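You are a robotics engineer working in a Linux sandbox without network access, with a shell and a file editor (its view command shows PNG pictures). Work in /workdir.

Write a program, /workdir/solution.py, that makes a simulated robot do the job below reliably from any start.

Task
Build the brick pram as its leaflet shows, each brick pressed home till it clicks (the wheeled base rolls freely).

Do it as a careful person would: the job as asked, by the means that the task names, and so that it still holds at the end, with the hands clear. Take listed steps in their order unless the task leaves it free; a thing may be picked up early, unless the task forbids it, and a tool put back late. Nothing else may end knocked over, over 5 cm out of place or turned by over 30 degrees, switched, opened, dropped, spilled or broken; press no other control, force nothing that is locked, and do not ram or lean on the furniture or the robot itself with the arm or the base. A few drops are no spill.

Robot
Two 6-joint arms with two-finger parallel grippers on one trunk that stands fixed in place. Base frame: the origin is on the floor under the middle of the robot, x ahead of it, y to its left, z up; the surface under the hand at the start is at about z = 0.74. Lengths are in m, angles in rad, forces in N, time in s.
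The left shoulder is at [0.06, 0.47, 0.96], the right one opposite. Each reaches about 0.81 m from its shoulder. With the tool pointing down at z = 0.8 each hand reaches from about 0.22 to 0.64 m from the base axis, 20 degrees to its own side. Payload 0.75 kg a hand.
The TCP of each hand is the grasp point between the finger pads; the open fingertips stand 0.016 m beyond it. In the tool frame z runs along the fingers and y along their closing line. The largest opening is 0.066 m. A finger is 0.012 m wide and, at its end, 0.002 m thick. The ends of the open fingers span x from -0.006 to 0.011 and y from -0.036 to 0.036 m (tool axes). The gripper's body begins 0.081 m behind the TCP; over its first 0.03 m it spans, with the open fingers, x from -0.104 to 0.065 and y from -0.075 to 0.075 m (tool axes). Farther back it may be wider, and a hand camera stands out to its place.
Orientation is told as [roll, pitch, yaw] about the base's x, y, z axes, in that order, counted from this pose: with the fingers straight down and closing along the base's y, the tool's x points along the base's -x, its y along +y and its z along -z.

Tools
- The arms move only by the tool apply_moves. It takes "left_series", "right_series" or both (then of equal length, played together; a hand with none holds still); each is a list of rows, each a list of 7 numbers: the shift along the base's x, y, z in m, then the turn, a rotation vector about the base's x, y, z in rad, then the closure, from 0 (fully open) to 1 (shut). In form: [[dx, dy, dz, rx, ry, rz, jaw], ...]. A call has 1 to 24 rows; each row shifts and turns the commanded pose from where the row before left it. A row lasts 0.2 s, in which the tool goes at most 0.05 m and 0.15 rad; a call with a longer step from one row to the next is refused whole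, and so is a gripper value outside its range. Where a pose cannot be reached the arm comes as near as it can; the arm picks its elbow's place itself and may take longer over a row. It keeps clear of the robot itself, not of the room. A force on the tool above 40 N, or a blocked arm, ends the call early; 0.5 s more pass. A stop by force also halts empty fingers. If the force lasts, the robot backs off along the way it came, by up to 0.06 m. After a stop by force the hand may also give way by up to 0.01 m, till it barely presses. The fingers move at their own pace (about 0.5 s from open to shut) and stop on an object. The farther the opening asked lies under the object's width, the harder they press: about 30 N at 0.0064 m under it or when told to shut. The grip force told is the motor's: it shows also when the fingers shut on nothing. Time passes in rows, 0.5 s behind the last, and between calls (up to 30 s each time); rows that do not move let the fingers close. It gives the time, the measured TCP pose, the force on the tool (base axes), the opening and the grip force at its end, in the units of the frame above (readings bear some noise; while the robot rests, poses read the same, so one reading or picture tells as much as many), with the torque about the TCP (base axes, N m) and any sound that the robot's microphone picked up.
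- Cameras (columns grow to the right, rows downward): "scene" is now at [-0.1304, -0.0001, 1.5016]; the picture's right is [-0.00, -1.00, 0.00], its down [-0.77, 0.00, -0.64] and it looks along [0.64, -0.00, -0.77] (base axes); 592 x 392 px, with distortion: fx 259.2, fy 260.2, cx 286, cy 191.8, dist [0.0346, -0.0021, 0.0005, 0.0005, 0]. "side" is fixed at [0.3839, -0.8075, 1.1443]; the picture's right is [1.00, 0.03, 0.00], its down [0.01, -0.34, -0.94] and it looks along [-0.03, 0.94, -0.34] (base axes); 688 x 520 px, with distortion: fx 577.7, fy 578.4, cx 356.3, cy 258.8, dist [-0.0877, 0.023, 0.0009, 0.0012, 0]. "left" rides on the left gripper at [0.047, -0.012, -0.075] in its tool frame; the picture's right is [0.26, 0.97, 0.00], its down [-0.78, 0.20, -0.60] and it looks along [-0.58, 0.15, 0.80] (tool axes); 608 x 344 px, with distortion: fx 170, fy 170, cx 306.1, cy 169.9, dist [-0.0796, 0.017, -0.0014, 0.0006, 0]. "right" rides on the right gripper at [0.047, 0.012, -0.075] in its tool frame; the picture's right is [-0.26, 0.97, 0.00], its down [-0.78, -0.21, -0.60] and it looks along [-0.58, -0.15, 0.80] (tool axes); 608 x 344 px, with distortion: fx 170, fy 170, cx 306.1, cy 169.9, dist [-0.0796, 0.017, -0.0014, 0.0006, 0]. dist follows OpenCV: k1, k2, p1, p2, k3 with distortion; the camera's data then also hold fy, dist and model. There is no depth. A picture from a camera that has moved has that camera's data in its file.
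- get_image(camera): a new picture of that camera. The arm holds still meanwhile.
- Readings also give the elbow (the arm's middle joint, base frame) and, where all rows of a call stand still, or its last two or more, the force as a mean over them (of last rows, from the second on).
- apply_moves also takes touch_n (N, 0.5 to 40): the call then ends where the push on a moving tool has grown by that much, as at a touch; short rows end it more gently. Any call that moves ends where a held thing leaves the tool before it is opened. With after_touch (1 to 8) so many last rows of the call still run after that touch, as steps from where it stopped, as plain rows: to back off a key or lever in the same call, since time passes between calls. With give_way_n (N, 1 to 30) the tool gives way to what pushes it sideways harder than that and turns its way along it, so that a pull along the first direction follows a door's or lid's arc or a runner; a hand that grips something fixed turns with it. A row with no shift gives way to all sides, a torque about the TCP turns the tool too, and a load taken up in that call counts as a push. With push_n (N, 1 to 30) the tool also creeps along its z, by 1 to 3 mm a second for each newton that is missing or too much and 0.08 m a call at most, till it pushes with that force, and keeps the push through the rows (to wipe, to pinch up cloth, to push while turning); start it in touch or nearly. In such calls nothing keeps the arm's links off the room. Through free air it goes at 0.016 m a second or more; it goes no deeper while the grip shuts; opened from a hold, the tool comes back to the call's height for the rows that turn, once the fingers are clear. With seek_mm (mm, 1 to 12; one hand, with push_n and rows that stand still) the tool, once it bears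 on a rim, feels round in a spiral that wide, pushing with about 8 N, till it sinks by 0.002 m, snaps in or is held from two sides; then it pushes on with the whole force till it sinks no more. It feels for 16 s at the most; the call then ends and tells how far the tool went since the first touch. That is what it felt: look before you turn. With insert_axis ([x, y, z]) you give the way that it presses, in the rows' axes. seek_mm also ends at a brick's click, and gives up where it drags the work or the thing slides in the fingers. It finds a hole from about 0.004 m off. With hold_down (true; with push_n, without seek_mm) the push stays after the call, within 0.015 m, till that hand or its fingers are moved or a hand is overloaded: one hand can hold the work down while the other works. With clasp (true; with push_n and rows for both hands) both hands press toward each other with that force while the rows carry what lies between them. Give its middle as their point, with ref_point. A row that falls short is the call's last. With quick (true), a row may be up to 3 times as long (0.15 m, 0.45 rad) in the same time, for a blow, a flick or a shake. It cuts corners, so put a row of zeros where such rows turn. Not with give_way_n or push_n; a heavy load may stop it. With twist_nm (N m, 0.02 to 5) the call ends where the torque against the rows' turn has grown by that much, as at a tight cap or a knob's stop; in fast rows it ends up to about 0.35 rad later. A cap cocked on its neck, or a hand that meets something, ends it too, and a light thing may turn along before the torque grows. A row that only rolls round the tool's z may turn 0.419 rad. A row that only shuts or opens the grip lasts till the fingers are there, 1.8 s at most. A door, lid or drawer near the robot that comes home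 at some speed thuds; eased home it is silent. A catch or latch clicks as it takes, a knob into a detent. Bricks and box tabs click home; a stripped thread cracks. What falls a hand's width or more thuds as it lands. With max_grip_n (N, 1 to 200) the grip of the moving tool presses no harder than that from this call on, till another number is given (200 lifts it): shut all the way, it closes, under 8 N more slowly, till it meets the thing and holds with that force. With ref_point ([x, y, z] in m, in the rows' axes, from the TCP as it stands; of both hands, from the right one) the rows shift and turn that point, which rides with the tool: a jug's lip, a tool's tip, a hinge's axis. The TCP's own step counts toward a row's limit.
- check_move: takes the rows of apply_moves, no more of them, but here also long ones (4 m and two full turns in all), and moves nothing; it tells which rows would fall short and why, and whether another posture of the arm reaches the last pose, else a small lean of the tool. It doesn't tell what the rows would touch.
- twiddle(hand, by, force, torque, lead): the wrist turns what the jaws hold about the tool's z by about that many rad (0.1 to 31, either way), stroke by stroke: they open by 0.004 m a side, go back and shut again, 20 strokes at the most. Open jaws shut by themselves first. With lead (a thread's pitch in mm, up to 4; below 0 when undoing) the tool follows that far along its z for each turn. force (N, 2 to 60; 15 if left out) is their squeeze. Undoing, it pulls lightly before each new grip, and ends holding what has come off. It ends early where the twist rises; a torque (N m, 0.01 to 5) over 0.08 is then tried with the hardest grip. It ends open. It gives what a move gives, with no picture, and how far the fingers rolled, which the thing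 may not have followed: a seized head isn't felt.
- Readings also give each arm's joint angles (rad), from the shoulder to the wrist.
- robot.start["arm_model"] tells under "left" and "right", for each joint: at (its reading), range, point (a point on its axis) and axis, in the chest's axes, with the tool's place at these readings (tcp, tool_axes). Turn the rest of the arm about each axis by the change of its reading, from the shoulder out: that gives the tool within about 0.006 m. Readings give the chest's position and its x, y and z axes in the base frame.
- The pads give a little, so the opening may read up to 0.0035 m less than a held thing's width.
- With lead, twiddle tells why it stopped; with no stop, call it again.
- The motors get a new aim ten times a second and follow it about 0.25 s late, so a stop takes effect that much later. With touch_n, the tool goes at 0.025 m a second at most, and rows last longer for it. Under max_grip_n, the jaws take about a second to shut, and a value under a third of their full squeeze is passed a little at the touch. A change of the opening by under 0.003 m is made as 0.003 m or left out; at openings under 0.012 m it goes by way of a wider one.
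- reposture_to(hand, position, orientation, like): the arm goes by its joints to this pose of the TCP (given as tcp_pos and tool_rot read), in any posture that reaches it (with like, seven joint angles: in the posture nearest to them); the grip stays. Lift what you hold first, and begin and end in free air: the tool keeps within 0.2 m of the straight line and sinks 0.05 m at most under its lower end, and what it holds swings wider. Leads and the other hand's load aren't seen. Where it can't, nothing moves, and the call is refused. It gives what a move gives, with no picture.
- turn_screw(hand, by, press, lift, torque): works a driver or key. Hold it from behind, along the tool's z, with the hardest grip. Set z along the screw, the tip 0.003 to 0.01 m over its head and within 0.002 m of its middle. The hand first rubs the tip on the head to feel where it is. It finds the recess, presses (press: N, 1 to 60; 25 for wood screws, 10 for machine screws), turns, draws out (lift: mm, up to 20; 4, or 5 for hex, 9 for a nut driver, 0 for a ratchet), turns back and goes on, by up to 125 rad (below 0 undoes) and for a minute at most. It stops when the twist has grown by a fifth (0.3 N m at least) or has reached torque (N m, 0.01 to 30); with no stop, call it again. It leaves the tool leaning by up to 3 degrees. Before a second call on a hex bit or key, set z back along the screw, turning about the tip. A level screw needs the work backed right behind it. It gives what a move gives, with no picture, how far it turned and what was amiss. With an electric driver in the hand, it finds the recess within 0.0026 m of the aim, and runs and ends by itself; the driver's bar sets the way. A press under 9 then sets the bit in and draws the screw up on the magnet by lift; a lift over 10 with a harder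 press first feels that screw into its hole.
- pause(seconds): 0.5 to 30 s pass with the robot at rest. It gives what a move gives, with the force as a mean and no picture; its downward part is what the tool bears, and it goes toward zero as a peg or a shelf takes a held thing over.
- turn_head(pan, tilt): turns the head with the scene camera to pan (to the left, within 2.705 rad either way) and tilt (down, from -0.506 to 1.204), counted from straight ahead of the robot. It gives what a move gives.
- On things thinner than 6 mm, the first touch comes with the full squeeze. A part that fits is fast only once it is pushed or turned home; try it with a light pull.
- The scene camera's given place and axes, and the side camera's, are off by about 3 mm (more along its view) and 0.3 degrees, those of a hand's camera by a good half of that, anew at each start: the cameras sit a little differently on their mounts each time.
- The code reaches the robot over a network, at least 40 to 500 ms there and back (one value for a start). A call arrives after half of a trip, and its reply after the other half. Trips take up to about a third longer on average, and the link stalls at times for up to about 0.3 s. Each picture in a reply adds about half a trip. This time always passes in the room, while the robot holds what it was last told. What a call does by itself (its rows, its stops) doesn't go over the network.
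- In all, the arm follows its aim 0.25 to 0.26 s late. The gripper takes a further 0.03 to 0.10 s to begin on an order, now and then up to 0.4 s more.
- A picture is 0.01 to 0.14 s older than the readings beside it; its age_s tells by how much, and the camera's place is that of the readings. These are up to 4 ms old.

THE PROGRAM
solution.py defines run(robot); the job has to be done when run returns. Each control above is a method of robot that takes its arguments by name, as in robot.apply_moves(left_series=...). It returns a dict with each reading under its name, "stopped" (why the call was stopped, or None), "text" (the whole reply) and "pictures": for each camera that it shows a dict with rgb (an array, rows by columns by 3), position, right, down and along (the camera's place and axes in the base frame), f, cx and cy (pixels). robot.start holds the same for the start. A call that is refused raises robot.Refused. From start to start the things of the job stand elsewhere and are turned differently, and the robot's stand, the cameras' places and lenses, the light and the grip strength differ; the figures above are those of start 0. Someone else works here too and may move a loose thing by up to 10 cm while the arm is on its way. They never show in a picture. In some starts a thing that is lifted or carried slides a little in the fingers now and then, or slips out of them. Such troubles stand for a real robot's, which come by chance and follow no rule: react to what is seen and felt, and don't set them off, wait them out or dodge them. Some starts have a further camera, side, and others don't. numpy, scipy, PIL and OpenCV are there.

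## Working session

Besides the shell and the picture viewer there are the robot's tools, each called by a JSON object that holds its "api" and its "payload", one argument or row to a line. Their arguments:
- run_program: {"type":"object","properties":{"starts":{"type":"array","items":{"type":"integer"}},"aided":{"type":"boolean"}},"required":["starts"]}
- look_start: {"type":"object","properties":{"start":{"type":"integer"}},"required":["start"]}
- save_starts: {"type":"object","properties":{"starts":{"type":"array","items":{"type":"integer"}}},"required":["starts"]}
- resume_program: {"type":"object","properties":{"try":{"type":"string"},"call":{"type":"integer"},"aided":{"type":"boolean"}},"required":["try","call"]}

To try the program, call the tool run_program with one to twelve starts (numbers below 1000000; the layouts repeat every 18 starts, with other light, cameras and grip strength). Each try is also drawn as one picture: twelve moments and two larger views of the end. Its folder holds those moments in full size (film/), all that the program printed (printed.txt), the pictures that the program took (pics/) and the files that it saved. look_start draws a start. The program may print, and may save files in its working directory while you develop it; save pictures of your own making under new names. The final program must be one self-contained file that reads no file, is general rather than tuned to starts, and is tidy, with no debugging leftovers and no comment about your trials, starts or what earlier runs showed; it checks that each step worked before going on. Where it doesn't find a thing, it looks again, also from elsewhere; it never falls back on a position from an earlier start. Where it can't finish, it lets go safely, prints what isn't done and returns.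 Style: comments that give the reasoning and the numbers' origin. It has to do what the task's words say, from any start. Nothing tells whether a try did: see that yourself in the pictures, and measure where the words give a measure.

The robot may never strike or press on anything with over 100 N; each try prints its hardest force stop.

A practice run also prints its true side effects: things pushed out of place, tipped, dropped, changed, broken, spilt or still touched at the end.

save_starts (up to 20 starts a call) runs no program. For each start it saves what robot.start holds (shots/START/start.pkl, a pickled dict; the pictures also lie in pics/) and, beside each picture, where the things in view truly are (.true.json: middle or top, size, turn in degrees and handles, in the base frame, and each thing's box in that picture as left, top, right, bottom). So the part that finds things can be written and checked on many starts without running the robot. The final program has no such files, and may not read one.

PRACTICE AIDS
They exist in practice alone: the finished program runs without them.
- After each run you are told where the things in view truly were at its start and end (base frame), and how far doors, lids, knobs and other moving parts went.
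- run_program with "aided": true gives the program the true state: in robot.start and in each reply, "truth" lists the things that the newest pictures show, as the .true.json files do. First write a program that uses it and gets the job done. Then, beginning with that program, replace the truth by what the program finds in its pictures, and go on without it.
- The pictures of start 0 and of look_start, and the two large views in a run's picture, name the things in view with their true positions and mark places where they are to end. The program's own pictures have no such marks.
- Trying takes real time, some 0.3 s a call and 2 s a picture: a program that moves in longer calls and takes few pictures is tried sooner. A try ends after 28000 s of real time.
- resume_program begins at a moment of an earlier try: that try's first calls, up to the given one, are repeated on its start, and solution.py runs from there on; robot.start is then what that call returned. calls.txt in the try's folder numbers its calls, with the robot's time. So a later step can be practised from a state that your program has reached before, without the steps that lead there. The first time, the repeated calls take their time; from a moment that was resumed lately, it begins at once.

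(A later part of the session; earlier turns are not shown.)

View /workdir/runs/046_start97/film.png

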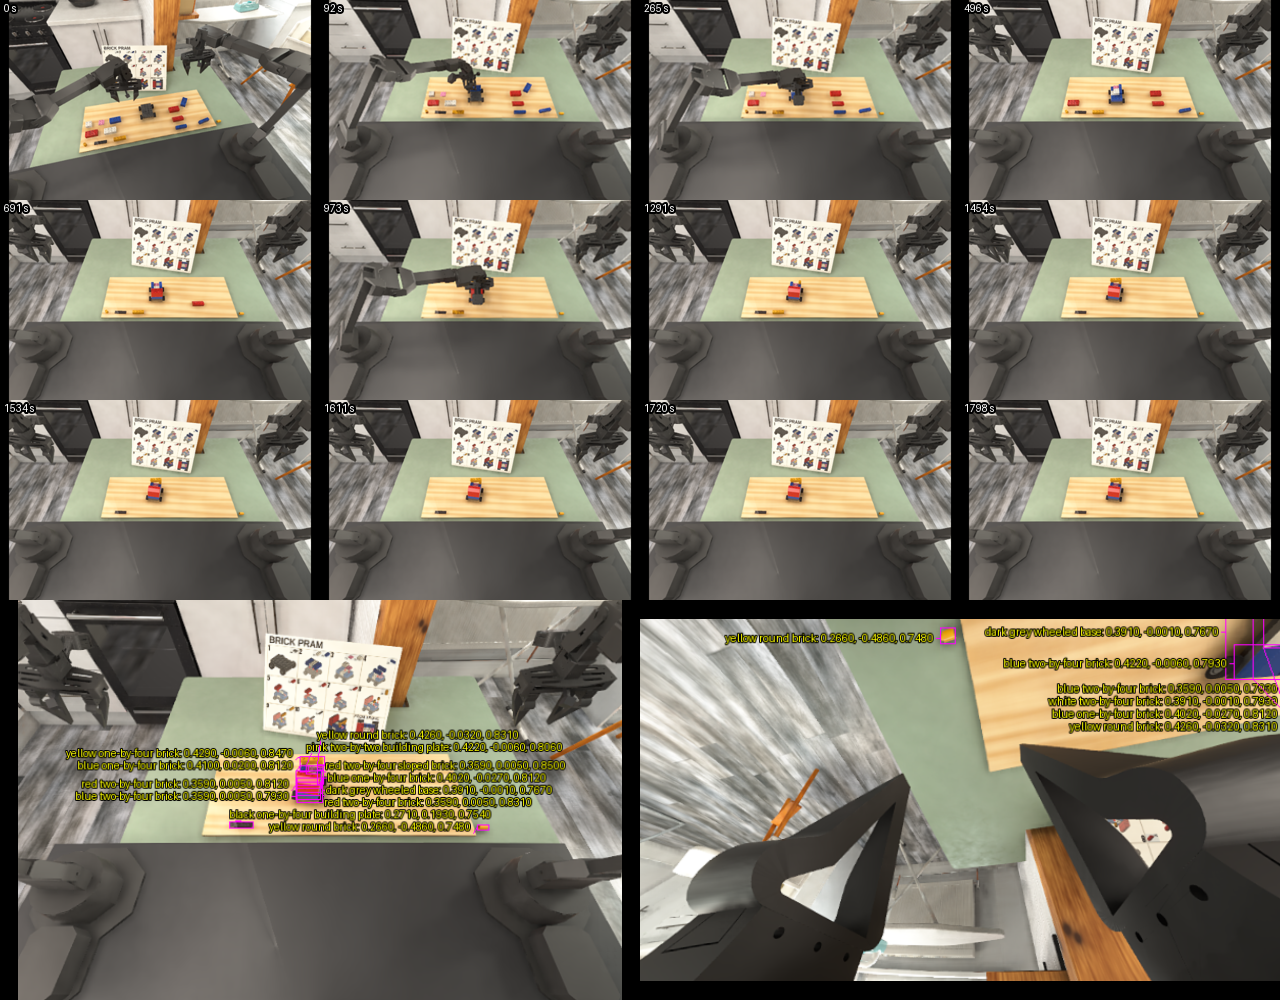

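View /workdir/runs/046_start82/film.png

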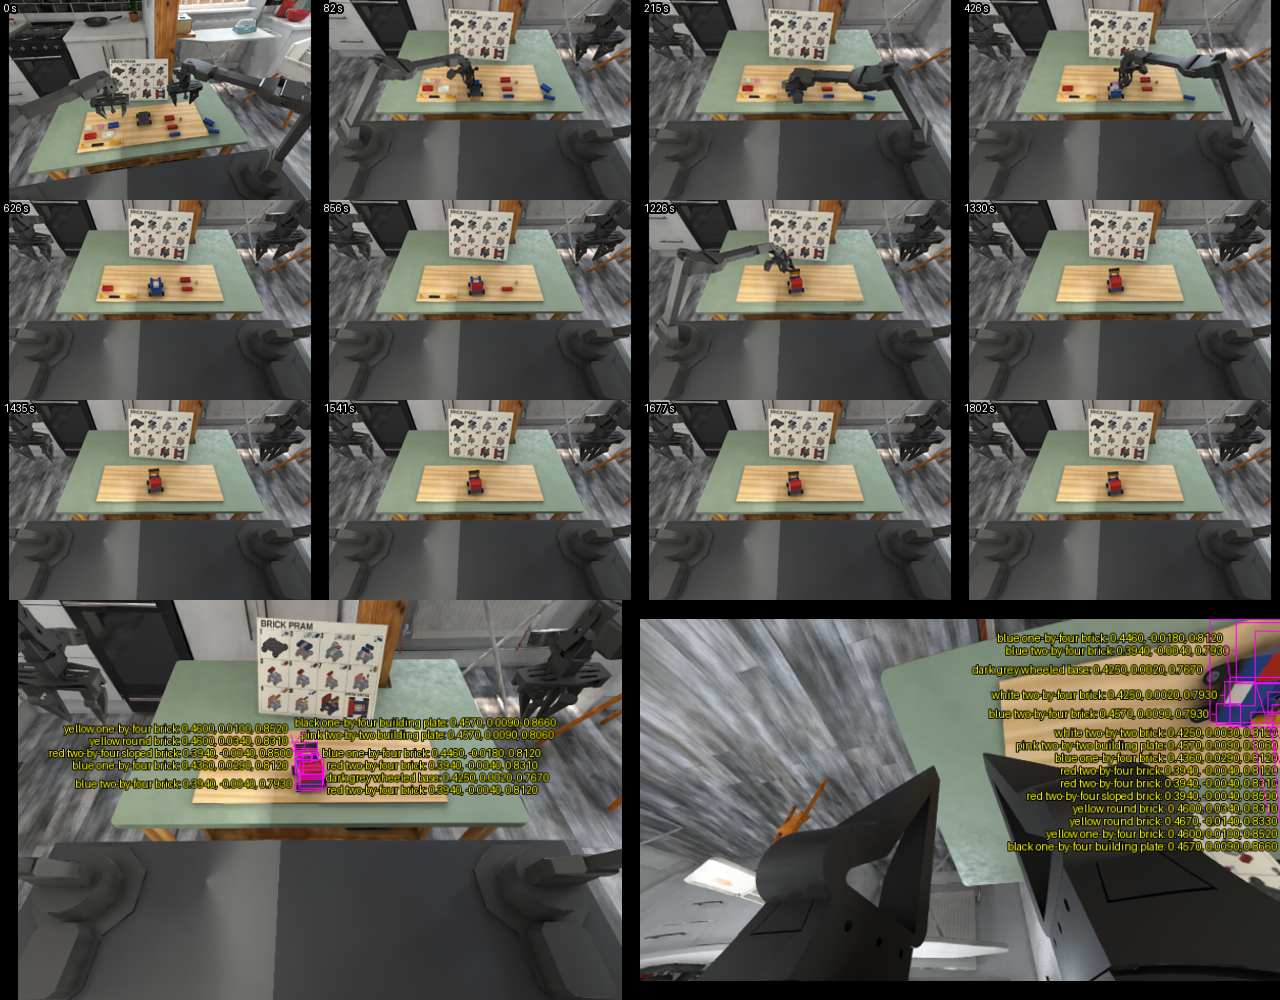

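```bash
cd /workdir; ls; wc -l solution.py; cmp solution.py tmp/solution_046.py && echo same
```

```text
__pycache__
build.sh
mkdev.sh
pics
pram.py
runs
shots
solution.py
src
src_036
src_038
src_041
src_042
src_044
src_045
src_046
start0
tmp
2387 solution.py
same
```

```bash
cd /workdir; cat src/a_head.py src/g_plan.py
```

```text
"""Builds the brick pram of the leaflet, brick by brick, in the leaflet's order.

For each brick the scene camera surveys the table, an arm and a grip are chosen that suit both
the brick and its place, and the hand camera guides the pick and the setting down.  The arms are
too soft to be trusted to a millimetre, so all fine work goes by the pose of the held brick
against the pram, both measured in one picture.  Then the brick is pressed till it clicks.

Units are m, rad and N.  Poses are 4 x 4 matrices, small changes of pose are 6-vectors (shift,
rotation vector).
"""
import itertools
from collections import namedtuple

import cv2
import numpy as np
from scipy.ndimage import gaussian_filter1d
from scipy.optimize import linear_sum_assignment
from scipy.spatial import ConvexHull, KDTree
from scipy.spatial.transform import Rotation

MM = 0.001
DEG = np.pi / 180
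X, Y, Z = np.eye(3)


class Setback(Exception):
    """A step did not work out; the robot tidies up, looks again and plans anew."""


class Misfit(Setback):
    """A setback that may be due to the brick beneath."""


# A picture that shows nothing of use may also end a fit with a numerical error.
SETBACKS = (Setback, ValueError, cv2.error)


# ---------------------------------------------------------------------------------------------
# Poses
# ---------------------------------------------------------------------------------------------

def turn(vector):
    return cv2.Rodrigues(np.asarray(vector, float))[0]


def rotvec(R):
    return Rotation.from_matrix(R).as_rotvec()


def pose(R=np.eye(3), p=(0, 0, 0)):
    T = np.eye(4)
    T[:3, :3], T[:3, 3] = R, p
    return T


def inverse(T):
    return pose(T[:3, :3].T, -T[:3, :3].T @ T[:3, 3])


def apply(T, points):
    return points @ T[:3, :3].T + T[:3, 3]


def nudged(T, change):
    """T after a change that is given in its own axes."""
    return T @ pose(turn(change[3:]), change[:3])


def offset(A, B):
    """The change that takes A to B, in A's axes."""
    D = inverse(A) @ B
    return np.r_[D[:3, 3], rotvec(D[:3, :3])]


def moved(T, shift=(0, 0, 0), yaw=0.0):
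    """T shifted along the base's axes and turned about the vertical through its origin."""
    return pose(turn(Z * yaw) @ T[:3, :3], T[:3, 3] + shift)


def levelled(T, up=Z):
    """T tilted so that its direction up is vertical."""
    return pose(turn(np.cross(T[:3, :3] @ up, Z)) @ T[:3, :3], T[:3, 3])


def spread(shift, angle):
    return np.array([shift] * 3 + [angle] * 3)


def unit(v):
    return v / np.linalg.norm(v)


def ramp(value, low, high):
    return np.clip((value - low) / (high - low), 0, 1)


# ---------------------------------------------------------------------------------------------
# Grips and plans
# ---------------------------------------------------------------------------------------------

# tool: the tool's pose in the thing's frame.  entry: how far the fingertips reach under its top.
Grip = namedtuple("Grip", "tool width opening entry tilt")
Plan = namedtuple("Plan", "cost hand item grip goal slot")

# The hand leans about its closing line, with its camera on the high side.  That brings the wrist
# nearer to the shoulder and lets the camera look down on the studs.
TILTS = np.array([20, 28, 12, 35, 3, -8]) * DEG
# At these the camera, which looks across the fingers at 35 degrees, also sees a brick's side.
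FLAT_TILTS = np.array([12, 3, -8, -18, -26]) * DEG
LONGEST_STRETCH = 0.583     # shoulder to wrist; the arm is straight at 0.606
PRAM_MARGIN = 0.07          # from the board's front edge to the pram's middle
PRAM_NEAREST = 0.375        # then a hand that leans back from its hood clears the robot's platform
WHEEL_MARGIN = 0.011        # no work is done on a pram with a wheel nearer to an edge than this


def make_grip(middle, closing, up, tilt, width, top, lowest):
    """The grip whose pads are on the vertical through middle, with the fingertips' low corner
    at the height lowest.  All in the thing's frame; heights run along up."""
    outward = np.cross(closing, -up)
    R = np.array([outward, closing, -up]).T @ turn(Y * tilt)
    corner = TIP_HALF_WIDTH * abs(np.sin(tilt))
    tip = middle + up * (lowest + corner - middle @ up)
    tip += outward * min(top - lowest, 10 * MM) / 2 * np.tan(tilt)
    return Grip(pose(R, tip - R @ TIP), width, min(FULL_OPENING, width + 12 * MM), top - lowest,
                tilt)


def slot_grips(slot):
    """The grips with which a brick can go into its slot."""
    kind, closing = slot.kind, slot.pose[:3, :3].T @ slot.closing
    # Pads that close along y let the pram tip about them, so they stay inside its axles.
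    x = slot.pose[0, 3]
    inward = (np.clip(x, -26 * MM, 26 * MM) - x) * slot.closing[1]
    # A pad that stood out beyond a thin brick's side would catch on the neighbour there.
    middle = np.array([inward, 2.5 * MM * slot.berth[1], 0]) @ slot.pose[:3, :3]
    # The fingertips must end above the studs beneath, or at least above the bricks beneath.
    lowest = 1.8 * MM if kind.height == PLATE else STUD_HEIGHT + 2.5 * MM
    grips = [make_grip(middle, side * closing, Z, tilt, 2 * np.abs(closing) @ half_size(kind),
                       kind.height, lowest)
             for side in (1, -1) for tilt in (FLAT_TILTS if slot.slim else TILTS)]
    # Fingers that leant toward the neighbour would come down on its ends.
    return [grip for grip in grips if not slot.abuts or (slot.pose @ grip.tool)[0, 2] > 0]


def seesaw_presses(slot):
    """One finger stands on the handle and the other 2 mm over the hood, as the brick goes home.
    The pram tips only till the hood meets that finger, and as the axle is near the handle, that
    gets four fifths of the push.  A second hand on the hood would keep the pram from rolling,
    and a push of 1 N along it pries the handle off.  A round brick bears the fingertip's low
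    corner on the rim of its stud.  A long one bears the fingertip on two studs, 1.5 mm toward the
    hood: while the pram is tipped, a push on its middle would lever it over backward."""
    single = slot.studs == 1
    handle = slot.pose[:3, 3] + Z * (slot.kind.height + STUD_HEIGHT) \
        - X * ((STUD_RADIUS + STUD_BORE) / 2 if single else 1.5 * MM)
    hood = HOOD_STUD + Z * 2 * MM + Y * handle[1]
    closing, opening = unit(handle - hood), np.linalg.norm(handle - hood) - TIP_THICKNESS
    up, presses = np.cross(closing, Y), []
    for side, tilt in itertools.product((1, -1), FLAT_TILTS):
        middle = (handle + hood) / 2 + Y * single * side * TIP_HALF_WIDTH * np.sign(tilt)
        press = make_grip(middle, side * closing, up, tilt, 0, middle @ up, middle @ up)
        presses.append(press._replace(width=opening, opening=opening))
    return presses


def top_presses(slot):
    """The ways to set the fingertips on a brick in its slot, in the pram's frame.  The low corner
    of the shut fingers bears between the studs, well inside the axles."""
    if slot.overhangs:
        return seesaw_presses(slot)
    corner = np.clip(slot.pose[:3, 3], -29.5 * MM, 29.5 * MM)
    top, presses = slot.pose[2, 3] + slot.kind.height, []
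    for side, tilt in itertools.product((1, -1), TILTS):
        closing = side * (X if slot.slim else Y)
        middle = corner + np.cross(Z, closing) * TIP_HALF_WIDTH * np.sign(tilt)
        presses.append(make_grip(middle, closing, Z, tilt, 0, top, top))
    return presses


def resting_axis(kind, T):
    """Which way is up in the frame of a brick that lies at T."""
    up = T[2, :3]
    if kind.form == "round" and abs(up[2]) < 0.7:
        return unit(up * (1, 1, 0))
    return np.sign(up) * (np.abs(up) == np.abs(up).max())


def loose_grips(kind, T, tilts):
    """The grips on the middle of a brick, however it lies."""
    half, up = half_size(kind), resting_axis(kind, T)
    middle, reach = Z * half[2], np.abs(up) @ half
    axes = [(axis, axis @ (2 * half + Z * STUD_HEIGHT))
            for axis in ((Y,) if kind.form == "slope" else (X, Y, Z))]
    if kind.form == "round":
        axes = [(same[:3, 0], 2 * ROUND_RADIUS) for same in symmetries(kind)[:6]]
        if not up[2]:
            axes, reach = [(np.cross(up, Z), 2 * ROUND_RADIUS)], ROUND_RADIUS
    lowest = middle @ up + max(-4.5 * MM, 1.8 * MM - reach)
    return [make_grip(middle, side * axis, up, tilt, width, middle @ up + reach, lowest)
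            for axis, width in axes if abs(axis @ up) < 0.1 for side in (1, -1) for tilt in tilts]


def pram_grips(built, doubtful):
    """The grips across the highest part that is as wide as the pram.  The fingers are lined up
    over the side walls and over any brick in doubt, which they have to get past."""
    tops = [(slot.pose[2, 3] + BRICK, slot.pose[0, 3]) for slot in built
            if slot.kind.across == 2 and slot.kind.along == 4]
    top, x = max(tops + [(0, 0)], key=lambda at: (round(at[0] / MM), -abs(at[1])))
    walls = [slot.pose[2, 3] + BRICK for slot in built if slot.kind == BLUE_1X4]
    if doubtful and abs(doubtful.pose[0, 3] - x) < 2.5 * PITCH:
        walls.append(doubtful.pose[2, 3] + BRICK)
    return [make_grip(X * np.clip(x, -26 * MM, 26 * MM), side * Y, Z, tilt * DEG,
                      2 * half_size(BASE)[1], max(walls + [top]), top - 10 * MM)
            for side in (1, -1) for tilt in (20, 10, 30, 0, 36, 42)]


class Planner:
    def __init__(self, table, hands):
        self.table, self.hands = table, hands
        self.failures = []      # (hand, kind, grip) of plans that did not work out

    def _cost(self, hand, kind, grip, start, goal):
        """Lower is better; None if the arm is too short."""
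        stretches = [hand.stretch(moved(T @ grip.tool, Z * 0.015)) for T in (start, goal)]
        if max(stretches) > LONGEST_STRETCH:
            return None
        repeats = sum(1 + 2 * np.allclose(grip.tool, old.tool, atol=0.01)
                      for who, what, old in self.failures if who is hand and what == kind)
        return (5 * max(0, stretches[0] - 0.55) + 10 * max(0, stretches[1] - 0.54)
                + 0.4 * abs(abs(grip.tilt) - TILTS[0]) + 0.2 * (grip.tilt < 0) + 0.05 * repeats
                + 0.3 * np.linalg.norm(goal[:3, 3] - start[:3, 3])
                + 0.005 * (3 - np.trace(start[:3, :3].T @ goal[:3, :3])))

    @staticmethod
    def _has_room(hand, T):
        """Whether the hand can be at T and above it and be corrected there: with roll to spare,
        and with the wrist bent, as a straight one cannot turn the hand sideways."""
        solutions = [hand.kinematics.solve(hand.as_read(moved(T, Z * z))) for z in (0, 0.05)]
        return all(angles is not None and abs(angles[5]) < 2.75 and angles[4] > 0.25
                   for angles in solutions)

    @staticmethod
    def _can_press(plan):
        """A hard push is commanded 3 cm deep, and the robot cuts short a command that would meet
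        its platform.  The pram may roll 15 mm toward that meanwhile."""
        T = plan.hand.as_read(moved(plan.goal @ plan.grip.tool, (-0.015, 0, -0.03)))
        return not meets_platform(apply(T, gripper_points(plan.grip.opening)))

    def _first_sound(self, plans, start=None):
        """The cheapest of the plans that passes the slower checks.  start: the thing's pose, if
        it is not the item's."""
        for plan in sorted((plan for plan in plans if plan.cost is not None),
                           key=lambda plan: plan.cost):
            at = plan.item.pose if start is None else start
            if (self.table.is_clear(plan.grip, at, plan.item)
                    and (self._can_press(plan) if plan.slot
                         else self.table.is_clear(plan.grip, plan.goal, plan.item))
                    and all(self._has_room(plan.hand, T @ plan.grip.tool)
                            for T in (at, plan.goal))):
                return plan
        return None

    def direct(self, slots, items, start=None, pram_pose=None):
        """A plan to take one of the upright items straight to one of the slots.  start and
        pram_pose stand in for the poses that the item and the pram have now."""
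        plans, pram_pose = [], self.table.pram_pose if pram_pose is None else pram_pose
        for slot, item in itertools.product(slots, items):
            at = item.pose if start is None else start
            for hand, grip, same in itertools.product(self.hands, slot_grips(slot),
                                                      symmetries(slot.kind)):
                grip = grip._replace(tool=same @ grip.tool)
                goal = pram_pose @ slot.pose @ inverse(same)
                plans.append(Plan(self._cost(hand, item.kind, grip, at, goal), hand, item, grip,
                                  goal, slot))
        return self._first_sound(plans, start)

    def free_spots(self, item, near):
        """The free places on the board for an item, the handiest first: those toward the point
        near, and 0.33 m from a shoulder, where the hand can lean every way.  The lane in which
        the pram rolls is left out; the pram would also hide a brick there."""
        def awkwardness(spot):
            reach = min(np.linalg.norm((spot - hand.kinematics.points[SHOULDER])[:2])
                        for hand in self.hands)
            return abs(reach - 0.33) + 0.3 * np.linalg.norm(spot - near)

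        (x0, y0), (x1, y1) = self.table.board.min(0), self.table.board.max(0)
        spots = [np.array([x, y, BOARD_Z]) for x in np.arange(x0 + 0.045, x1 - 0.04, 0.04)
                 for y in np.arange(y0 + 0.045, y1 - 0.04, 0.04) if abs(y) > 0.1]
        return (spot for spot in sorted(spots, key=awkwardness)
                if self.table.is_free(item.shape, pose(p=spot), item, 0.025))

    @staticmethod
    def set_on(item, R, spot):
        """The pose of an item that is turned by R, with its middle over a spot that it touches."""
        T = pose(R, spot - R[:, 2] * item.kind.height / 2)
        return moved(T, Z * (spot[2] - apply(T, item.shape.corners())[:, 2].min()))

    def shift(self, item, helps):
        """A plan to put a brick that is hemmed in, turned badly or out of reach elsewhere, at a
        pose that helps."""
        grips = loose_grips(item.kind, item.pose, TILTS)
        level = turn(np.cross(item.pose[:3, :3] @ resting_axis(item.kind, item.pose), Z))
        for spot in self.free_spots(item, item.middle()):
            plans = []
            for yaw in np.arange(-135, 181, 45) * DEG:
                goal = self.set_on(item, turn(Z * yaw) @ level @ item.pose[:3, :3], spot)
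                if self.table.is_free(item.shape, goal, item, 0.02) and helps(goal):
                    plans += [Plan(self._cost(hand, item.kind, grip, item.pose, goal), hand, item,
                                   grip, goal, None) for hand in self.hands for grip in grips]
            plan = self._first_sound(plans)
            if plan:
                return plan
        return None

    def stand_up(self, item, start):
        """A plan to give a fallen brick a quarter turn toward upright: the hand takes it leaning
        one way and puts it down leaning the other way.  The gripper's body allows 40 degrees each
        way; the brick drops the rest by itself."""
        grips = [grip for grip in loose_grips(item.kind, start, np.array([40, -40]) * DEG)
                 if (start[:3, :3] @ turn(grip.tool[:3, 1] * -2 * grip.tilt))[2, 2]
                 > start[2, 2] + 0.5 and self.table.is_clear(grip, start, item)]
        for spot in itertools.islice(self.free_spots(item, start[:3, 3]), 12 if grips else 0):
            plans = []
            for grip, hand, yaw in itertools.product(grips, self.hands, range(-150, 181, 30)):
                R = turn(Z * yaw * DEG) @ start[:3, :3] @ turn(grip.tool[:3, 1] * -2 * grip.tilt)
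                goal = self.set_on(item, R, spot)
                if self.table.is_free(item.shape, goal, item, 0.02):
                    plans.append(Plan(self._cost(hand, item.kind, grip, start, goal), hand, item,
                                      grip, goal, None))
            plan = self._first_sound(plans, start)
            if plan:
                return plan
        return None

    def pram_move(self, gain, helps=None):
        """A plan to bring the pram to where both arms reach it best, or else to the best pose
        that helps.  None if it stands safely and would not come nearer by gain."""
        table = self.table

        def farthest(T):
            return max(np.linalg.norm((T[:3, 3] - hand.kinematics.points[SHOULDER])[:2])
                       for hand in self.hands)

        front = max(table.board[:, 0].min() + PRAM_MARGIN, PRAM_NEAREST)
        goals = sorted((pose(p=(front + x, y, BOARD_Z + DECK_HEIGHT))
                        for x in np.arange(0, 0.16, 0.015) for y in np.arange(-0.15, 0.16, 0.015)),
                       key=farthest)
        T, grips = table.pram_pose, pram_grips(table.built, table.doubtful)
        safe = table.wheel_margin() > 2 * WHEEL_MARGIN and T[0, 0] > np.cos(20 * DEG)
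        for goal in goals:
            if safe and farthest(T) < farthest(goal) + gain:
                return None
            if table.is_free(table.pram, goal, table.pram, 0.03) and (not helps or helps(goal)):
                plan = self._first_sound(
                    [Plan(self._cost(hand, BASE, grip, T, goal), hand, table.pram, grip, goal, None)
                     for hand in self.hands for grip in grips], T)
                if plan:
                    return plan
        return None

    def pram_aside(self):
        """A plan to uncover what lies behind the pram."""
        y = self.table.pram_pose[1, 3]
        return self.pram_move(-1, lambda T: abs(T[1, 3] - y) > 4 * PITCH)

    def review(self, T):
        """A plan to press from above on the doubtful brick, with the pram at T."""
        pram, slot = self.table.pram, self.table.doubtful
        plans = [Plan(self._cost(hand, BASE, grip, T, T), hand, pram, grip, T, slot)
                 for hand in self.hands for grip in top_presses(slot)]
        return self._first_sound(plans, T)

    @staticmethod
    def _is_easy(plan):
        """Whether the plan would hold with the pram a centimetre farther off."""
        return plan and plan.hand.stretch(plan.goal @ plan.grip.tool) < LONGEST_STRETCH - 0.01

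    def next_plan(self):
        """What to do next, or None if the next brick isn't seen or can't be had."""
        table = self.table
        if table.doubtful and table.rider is None:
            return (table.wheel_margin() < WHEEL_MARGIN and self.pram_move(0)
                    or self.review(table.pram_pose)
                    or self.pram_move(-0.08, lambda T: self._is_easy(self.review(T)))
                    or self.pram_move(-0.03))
        slots = next(filter(None, ([slot for slot in line if slot not in table.built]
                                   for line in LEAFLET)))
        items = [item for item in table.items if item.kind == slots[0].kind]
        if table.doubtful:
            slots = [table.doubtful]
            items = [Item(slots[0].kind, table.pram_pose @ table.rider, True, riding=True)]
        if not items:
            return None
        upright = [item for item in items if item.upright()]

        def within_easy_reach(pram_pose):
            return self._is_easy(self.direct(slots, upright, pram_pose=pram_pose))

        # Once it carries bricks, the pram is moved only if it has got well out of place or if
        # that brings a slot within reach.
        plan = None if table.doubtful else self.pram_move(0.07 if table.built else 0.02)
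        plan = plan or self.direct(slots, upright)
        if upright and not table.doubtful:
            plan = plan or self.pram_move(0.02, within_easy_reach)
        for item in items:
            if item.upright():
                plan = plan or self.shift(item, lambda T: self.direct(slots, [item], T))
            else:
                plan = plan or self.stand_up(item, item.pose) \
                    or self.shift(item, lambda T: self.stand_up(item, T))
        return plan or self.pram_move(-0.05, within_easy_reach) or self.pram_move(0.01)
```

```bash
cd /workdir; cat src/i_main.py; cat src/d_survey.py
```

```text
# ---------------------------------------------------------------------------------------------
# The whole job
# ---------------------------------------------------------------------------------------------

MOST_PLANS = 20         # without getting on by a brick


class Builder:
    def __init__(self, robot):
        self.robot = robot
        self.hands = [Hand(robot, "left"), Hand(robot, "right")]
        self.table = Table()
        self.planner = Planner(self.table, self.hands)
        self.vain_searches = 0

    def park(self):
        for hand in self.hands:
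            if not hand.parked:
                hand.park()

    def survey(self):
        self.park()
        self.table.survey(View(self.robot.get_image(camera="scene")["pictures"]["scene"]))

    def search(self):
        """Looks for the next brick from over the board, and gives a plan for it.  If it is not
        there, it is sought by turns behind the pram and in its own slot."""
        table = self.table
        table.phantoms = []
        for hand in self.hands:
            for ahead in (0.04, 0.16):
                place = (min(table.board[:, 0].min() + ahead, 0.52),
                         hand.kinematics.points[SHOULDER, 1] / 2, CLEAR_Z + 0.03)
                hand.travel(pose(TOOL_DOWN, place))
                table.search(hand.look())
            hand.park()
            plan = self.planner.next_plan()
            if plan:
                return plan
        self.vain_searches += 1
        plan = self.vain_searches % 2 and self.planner.pram_aside()
        if plan:
            return plan
        table.doubtful, table.rider = table.missing()[0], None
        raise Setback("the brick is not in view or out of reach")

    def carry_out(self, plan):
        if plan.slot and plan.item is self.table.pram:
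            return Review(self.table, plan).run()
        Pickup(self.table, plan).run()
        if plan.slot:
            return Fitting(self.table, plan).run()
        put_down(plan.hand, plan.grip, plan.goal)
        if plan.item is self.table.pram:
            self.table.pram_pose = plan.goal
        else:
            self.table.doubtful = None

    def put_back(self, plan):
        """Takes a held brick up over the pram and back to the board."""
        hand, table, item = plan.hand, self.table, plan.item
        hand.ease()
        hand.rise(max(apply(table.pram_pose, table.pram.corners())[:, 2].max() + 0.04
                      - hand.tool[2, 3], 0.025))
        goal = item.pose
        if item.riding:
            spot = next(self.planner.free_spots(item, hand.kinematics.points[SHOULDER]),
                        goal[:3, 3])
            goal = self.planner.set_on(item, levelled(goal)[:3, :3], spot)
        put_down(hand, plan.grip, goal)
        table.doubtful = None

    def tidy_up(self, plan):
        """After a setback: sets down what is held and takes the hand away."""
        hand = plan.hand
        try:
            if hand.held is not None and hand.width > plan.grip.width - 4 * MM:
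                if not hand.docked and plan.item is not self.table.pram:
                    return self.put_back(plan)
                lower(hand, plan.grip)
        except SETBACKS as setback:
            print(f"It could not be put back: {setback}.")
        let_go(hand, max(hand.width, plan.grip.opening))

    def work(self):
        """Makes one plan and carries it out."""
        self.survey()
        plan = self.planner.next_plan() or self.search()
        try:
            self.carry_out(plan)
        except SETBACKS as setback:
            kind = BASE if plan.item is self.table.pram else plan.item.kind
            self.planner.failures.append((plan.hand, kind, plan.grip))
            self.tidy_up(plan)
            if isinstance(setback, Misfit) and not self.table.doubtful:
                self.table.doubt_last()
            raise

    def run(self):
        self.robot.turn_head(pan=0.0, tilt=0.98)    # the middle of the table, from the head
        most, plans = 0, 0
        while self.table.missing() and plans < MOST_PLANS:
            slot = self.table.missing()[0]
            try:
                self.work()
            except SETBACKS as setback:
                print(f"Setback at the {slot}: {setback}.")
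            plans = 0 if len(self.table.built) > most else plans + 1
            most = max(most, len(self.table.built))
        try:
            self.park()
        except SETBACKS as setback:
            print(f"The hands could not be parked: {setback}.")
        missing = self.table.missing()
        print("Not fitted: " + ", ".join(map(str, missing)) if missing else "The pram is built.")


def run(robot):
    Builder(robot).run()
# ---------------------------------------------------------------------------------------------
# The table as the scene camera sees it
# ---------------------------------------------------------------------------------------------

TABLE_Z = 0.74                  # as the task gives it
BOARD_Z = TABLE_Z + 9 * MM      # the board on which the set is laid out
# The part of the table that the arms reach, beyond the robot's own platform (x from, x to, y).
REACH_NEAR, REACH_FAR, REACH_WIDE = 0.19, 0.74, 0.70
PLATFORM_Z = 0.85
CLEAR_Z = BOARD_Z + 0.16        # with its TCP this high a hand passes over the finished pram


def meets_platform(points):
    return ((points[:, 0] < REACH_NEAR) & (points[:, 2] < PLATFORM_Z)).any()


class Item:
    """A loose brick.  inspected: a hand camera has seen which one it is and how it lies, and
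    that overrules the scene camera.  riding: it lies on the pram."""

    def __init__(self, kind, T, inspected=False, riding=False):
        self.kind, self.pose, self.inspected, self.riding = kind, T, inspected, riding
        self.shape = SHAPES[kind]

    def middle(self):
        return apply(self.pose, Z * self.kind.height / 2)

    def upright(self):
        return self.pose[2, 2] > 0.9


class Table:
    def __init__(self):
        self.board = None               # its corners (x, y)
        self.built = []                 # the slots that are filled
        self.pram = pram_shape([])
        self.pram_pose = None
        self.items = []
        self.doubtful = None            # a slot whose brick may have been left on the pram
        self.rider = None               # that brick's pose on the pram, if it lies there loose
        self.phantoms = []              # items that a hand camera did not find

    def inside_board(self, point):
        """The point's distance from the board's edge; below 0 beside the board."""
        return cv2.pointPolygonTest(self.board, (float(point[0]), float(point[1])), True)

    def level(self, point):
        return BOARD_Z if self.inside_board(point) > 0 else TABLE_Z

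    def wheel_margin(self):
        return min(map(self.inside_board, apply(self.pram_pose, TREADS)))

    def on_wheels(self, T):
        """The pram's pose T, set down on its wheels, which may have rolled off the board."""
        T = levelled(T)
        heights = [BOARD_Z if self.inside_board(tread) > -5 * MM else TABLE_Z
                   for tread in apply(T, TREADS)]
        along, across, T[2, 3] = np.linalg.lstsq(np.c_[TREADS[:, :2], np.ones(4)], heights,
                                                 rcond=None)[0]
        return T @ pose(turn((across, -along, 0))) @ pose(p=Z * DECK_HEIGHT)

    def is_clear(self, grip, T, ignore=None, margin=3 * MM):
        """Whether the open gripper gets down to a thing at T without touching anything else."""
        points = apply(T @ grip.tool, gripper_points(grip.opening))
        points = np.vstack([points + Z * height for height in (0, 12 * MM)])
        if points[:, 2].min() < TABLE_Z or meets_platform(points):
            return False
        things = [(item.shape, item.pose) for item in self.items if item is not ignore]
        if ignore is not self.pram:
            things.append((self.pram, self.pram_pose))
        for shape, at in things:
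            near = points[(np.linalg.norm(points - at[:3, 3], axis=1) < 0.11)
                          & (points[:, 2] < apply(at, shape.corners())[:, 2].max() + 0.01)]
            if len(near) and shape.distance(apply(inverse(at), near)).min() < margin:
                return False
        return True

    def is_free(self, shape, T, ignore, margin):
        """Whether the shape can stand at T, on the board and apart from everything else."""
        corners = apply(T, shape.corners())
        outline = cv2.convexHull(np.float32(corners[:, :2]))[:, 0]
        if min(self.inside_board(corner) for corner in outline) < 12 * MM:
            return False
        others = [apply(item.pose, item.shape.corners())
                  for item in self.items if item is not ignore]
        if ignore is not self.pram:
            others.append(apply(self.pram_pose, self.pram.corners()))
        for other in others:
            theirs = cv2.convexHull(np.float32(other[:, :2]))[:, 0]
            for polygon, points in ((outline, theirs), (theirs, outline)):
                if any(cv2.pointPolygonTest(polygon, point.tolist(), True) > -margin
                       for point in points):
                    return False
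        return True

    def missing(self):
        return [slot for line in LEAFLET for slot in line if slot not in self.built]

    def fill(self, slot):
        print(f"Fitted the {slot}.")
        self.built.append(slot)
        self.pram = pram_shape(self.built)
        self.doubtful, self.phantoms = None, []

    def doubt_last(self):
        """Has the brick that was fitted last looked at again."""
        self.doubtful = self.built.pop() if self.built else None
        self.pram = pram_shape(self.built)

    def pram_shapes(self):
        """What the pram may look like."""
        return [self.pram] + ([pram_shape(self.built + [self.doubtful])] if self.doubtful else [])

    def survey(self, view):
        self._limit(view, REACH_FAR)
        colour = view.board_colour()
        if colour is None:
            raise Setback("the board is not in view")
        view.sort_colours(colour)
        self._find_board(view)
        self._limit(view, self.board[:, 0].max() + 0.02)    # the leaflet lies behind the board
        top = np.vstack([self._patch(view, "table", 0.15), self._patch(view, "board")])
        view.blind[:] = 1
        fill_hull(view.blind, top, 0)
        self._find_pram(view)
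        taken = grown(view.silhouette(self.pram, self.pram_pose), 1) + grown(view.blind, 1)
        view.blind[:] = 0
        for phantom in self.phantoms:
            view.colours[phantom.kind.colour] *= 1 - view.silhouette(phantom.shape, phantom.pose)
        known, self.items = self.items, []
        for colour in ("blue", "red", "pink", "yellow", "white", "dark"):
            if colour == "dark":    # as are the pram's shadow and the blurred border of blue
                shadow = pram_shape([]), moved(self.pram_pose, Z * (DECK_THICKNESS - DECK_HEIGHT))
                blue = [(it.shape, it.pose) for it in self.items if it.kind.colour == "blue"]
                taken += sum(grown(view.silhouette(*thing), 2) for thing in [shadow] + blue)
            view.colours[colour] *= taken == 0
            self._find_bricks(view, colour, known)

    def search(self, view):
        """Adds the bricks of the next one's colour that a hand camera sees near the board."""
        colour, known, self.items = self.missing()[0].kind.colour, self.items, []
        view.blind = np.maximum(view.blind, grown(view.silhouette(self.pram, self.pram_pose), 8))
        view.colours[colour] *= 1 - view.blind
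        self._find_bricks(view, colour, known)
        found = [item for item in self.items if self.inside_board(item.middle()) > -0.1]
        self.items = found + [old for old in known if old.kind.colour != colour or all(
            np.linalg.norm(old.middle() - item.middle()) > 0.025 for item in found)]

    @staticmethod
    def _limit(view, far):
        corners = [(x, y * REACH_WIDE, TABLE_Z) for x in (REACH_NEAR, far) for y in (-1, 0, 1)]
        view.blind[:] = 1
        fill_hull(view.blind, view.project(np.eye(4), np.array(corners)), 0)

    @staticmethod
    def _patch(view, colour, share=1):
        """The border of a colour's largest patch, and of those with this share of its size."""
        mask = np.uint8(view.colours[colour] * (1 - view.blind) > 0.5)
        mask = cv2.morphologyEx(mask, cv2.MORPH_OPEN, np.ones((3, 3), np.uint8))
        _, labels = cv2.connectedComponents(grown(mask, 2))
        sizes = np.bincount(labels[mask > 0], minlength=1)
        if sizes.max() < 1000:
            raise Setback(f"the {colour} is not in view")
        large = np.isin(labels, np.flatnonzero(sizes >= share * sizes.max()))
        return cv2.convexHull(cv2.findNonZero(mask * large))[:, 0]

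    def _find_board(self, view):
        border = self._patch(view, "board")
        points = np.float32([view.on_level(pixel, BOARD_Z)[:2] for pixel in border])
        self.board = cv2.boxPoints(cv2.minAreaRect(points))

    def _find_pram(self, view):
        if self.pram_pose is None:
            self.pram_pose = pose(p=(*self.board.mean(0), BOARD_Z + DECK_HEIGHT))
        # The bare base looks the same from both ends; its end next to the robot gets the hood.
        widest, sightings = 180 if len(self.built) > 3 else 80, []
        for shape in self.pram_shapes():
            sighting = Sighting(self.pram_pose, 0, 0)
            for yaws, radius in (([0], 0.3), (range(-widest, widest + 1, 10), 0.03),
                                 (range(-6, 7, 2), 0.01)):
                sighting = spot(view, shape, sighting.pose, np.array(yaws) * DEG, radius)
            sightings.append(sighting)
        best = max(sightings, key=lambda sighting: sighting.score)
        if best.fill < (0 if self.doubtful else 0.3):
            raise Setback("the pram is not in view")
        self.pram_pose = self.on_wheels(best.pose)

    def _patch_fits(self, view, pixel, kinds):
        """How well each kind of brick explains the patch round a pixel."""
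        fits = {}
        for kind in dict.fromkeys(kinds):
            point = view.on_level(pixel, BOARD_Z + BRICK / 2)
            point = view.on_level(pixel, self.level(point) + kind.height / 2)
            sighting = Sighting(pose(p=point - Z * kind.height / 2), 0, 0)
            span = 360 // len(symmetries(kind))
            for yaws, radius in ((range(0, span, 15), 0.02), (range(-9, 10, 3), 0.004)):
                sighting = spot(view, SHAPES[kind], sighting.pose, np.array(yaws) * DEG, radius)
            fits[kind] = sighting
        return fits

    def _find_bricks(self, view, colour, known):
        """Peels a colour's patches off the picture, the largest first, and then deals the
        missing bricks out to them so that they fit best on the whole."""
        kinds = [slot.kind for slot in self.missing() if slot.kind.colour == colour]
        for item in known:
            if item.inspected and item.kind in kinds:
                kinds.remove(item.kind)
                self.items.append(item)
                view.colours[colour] *= 1 - grown(view.silhouette(item.shape, item.pose), 3)
        places = []
        for _ in range(len(kinds) + 6 if kinds else 0):
            patches = np.uint8(cv2.blur(view.colours[colour], (3, 3)) > 0.4)
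            count, labels, stats, _ = cv2.connectedComponentsWithStats(patches)
            if count < 2:
                break
            patch = labels == 1 + stats[1:, cv2.CC_STAT_AREA].argmax()
            fits = self._patch_fits(view, np.argwhere(patch).mean(0)[::-1], kinds)
            kind = max(fits, key=lambda kind: fits[kind].score)
            covered = grown(view.silhouette(SHAPES[kind], fits[kind].pose), 2)
            if fits[kind].fill > -0.3 and covered[patch].any():
                places.append(fits)
            else:
                covered = grown(np.float32(patch), 1)
            view.colours[colour] *= 1 - covered
        if places:
            scores = [[fits[kind].score for kind in kinds] for fits in places]
            self.items += [Item(kinds[j], places[i][kinds[j]].pose)
                           for i, j in zip(*linear_sum_assignment(scores, maximize=True))]
```

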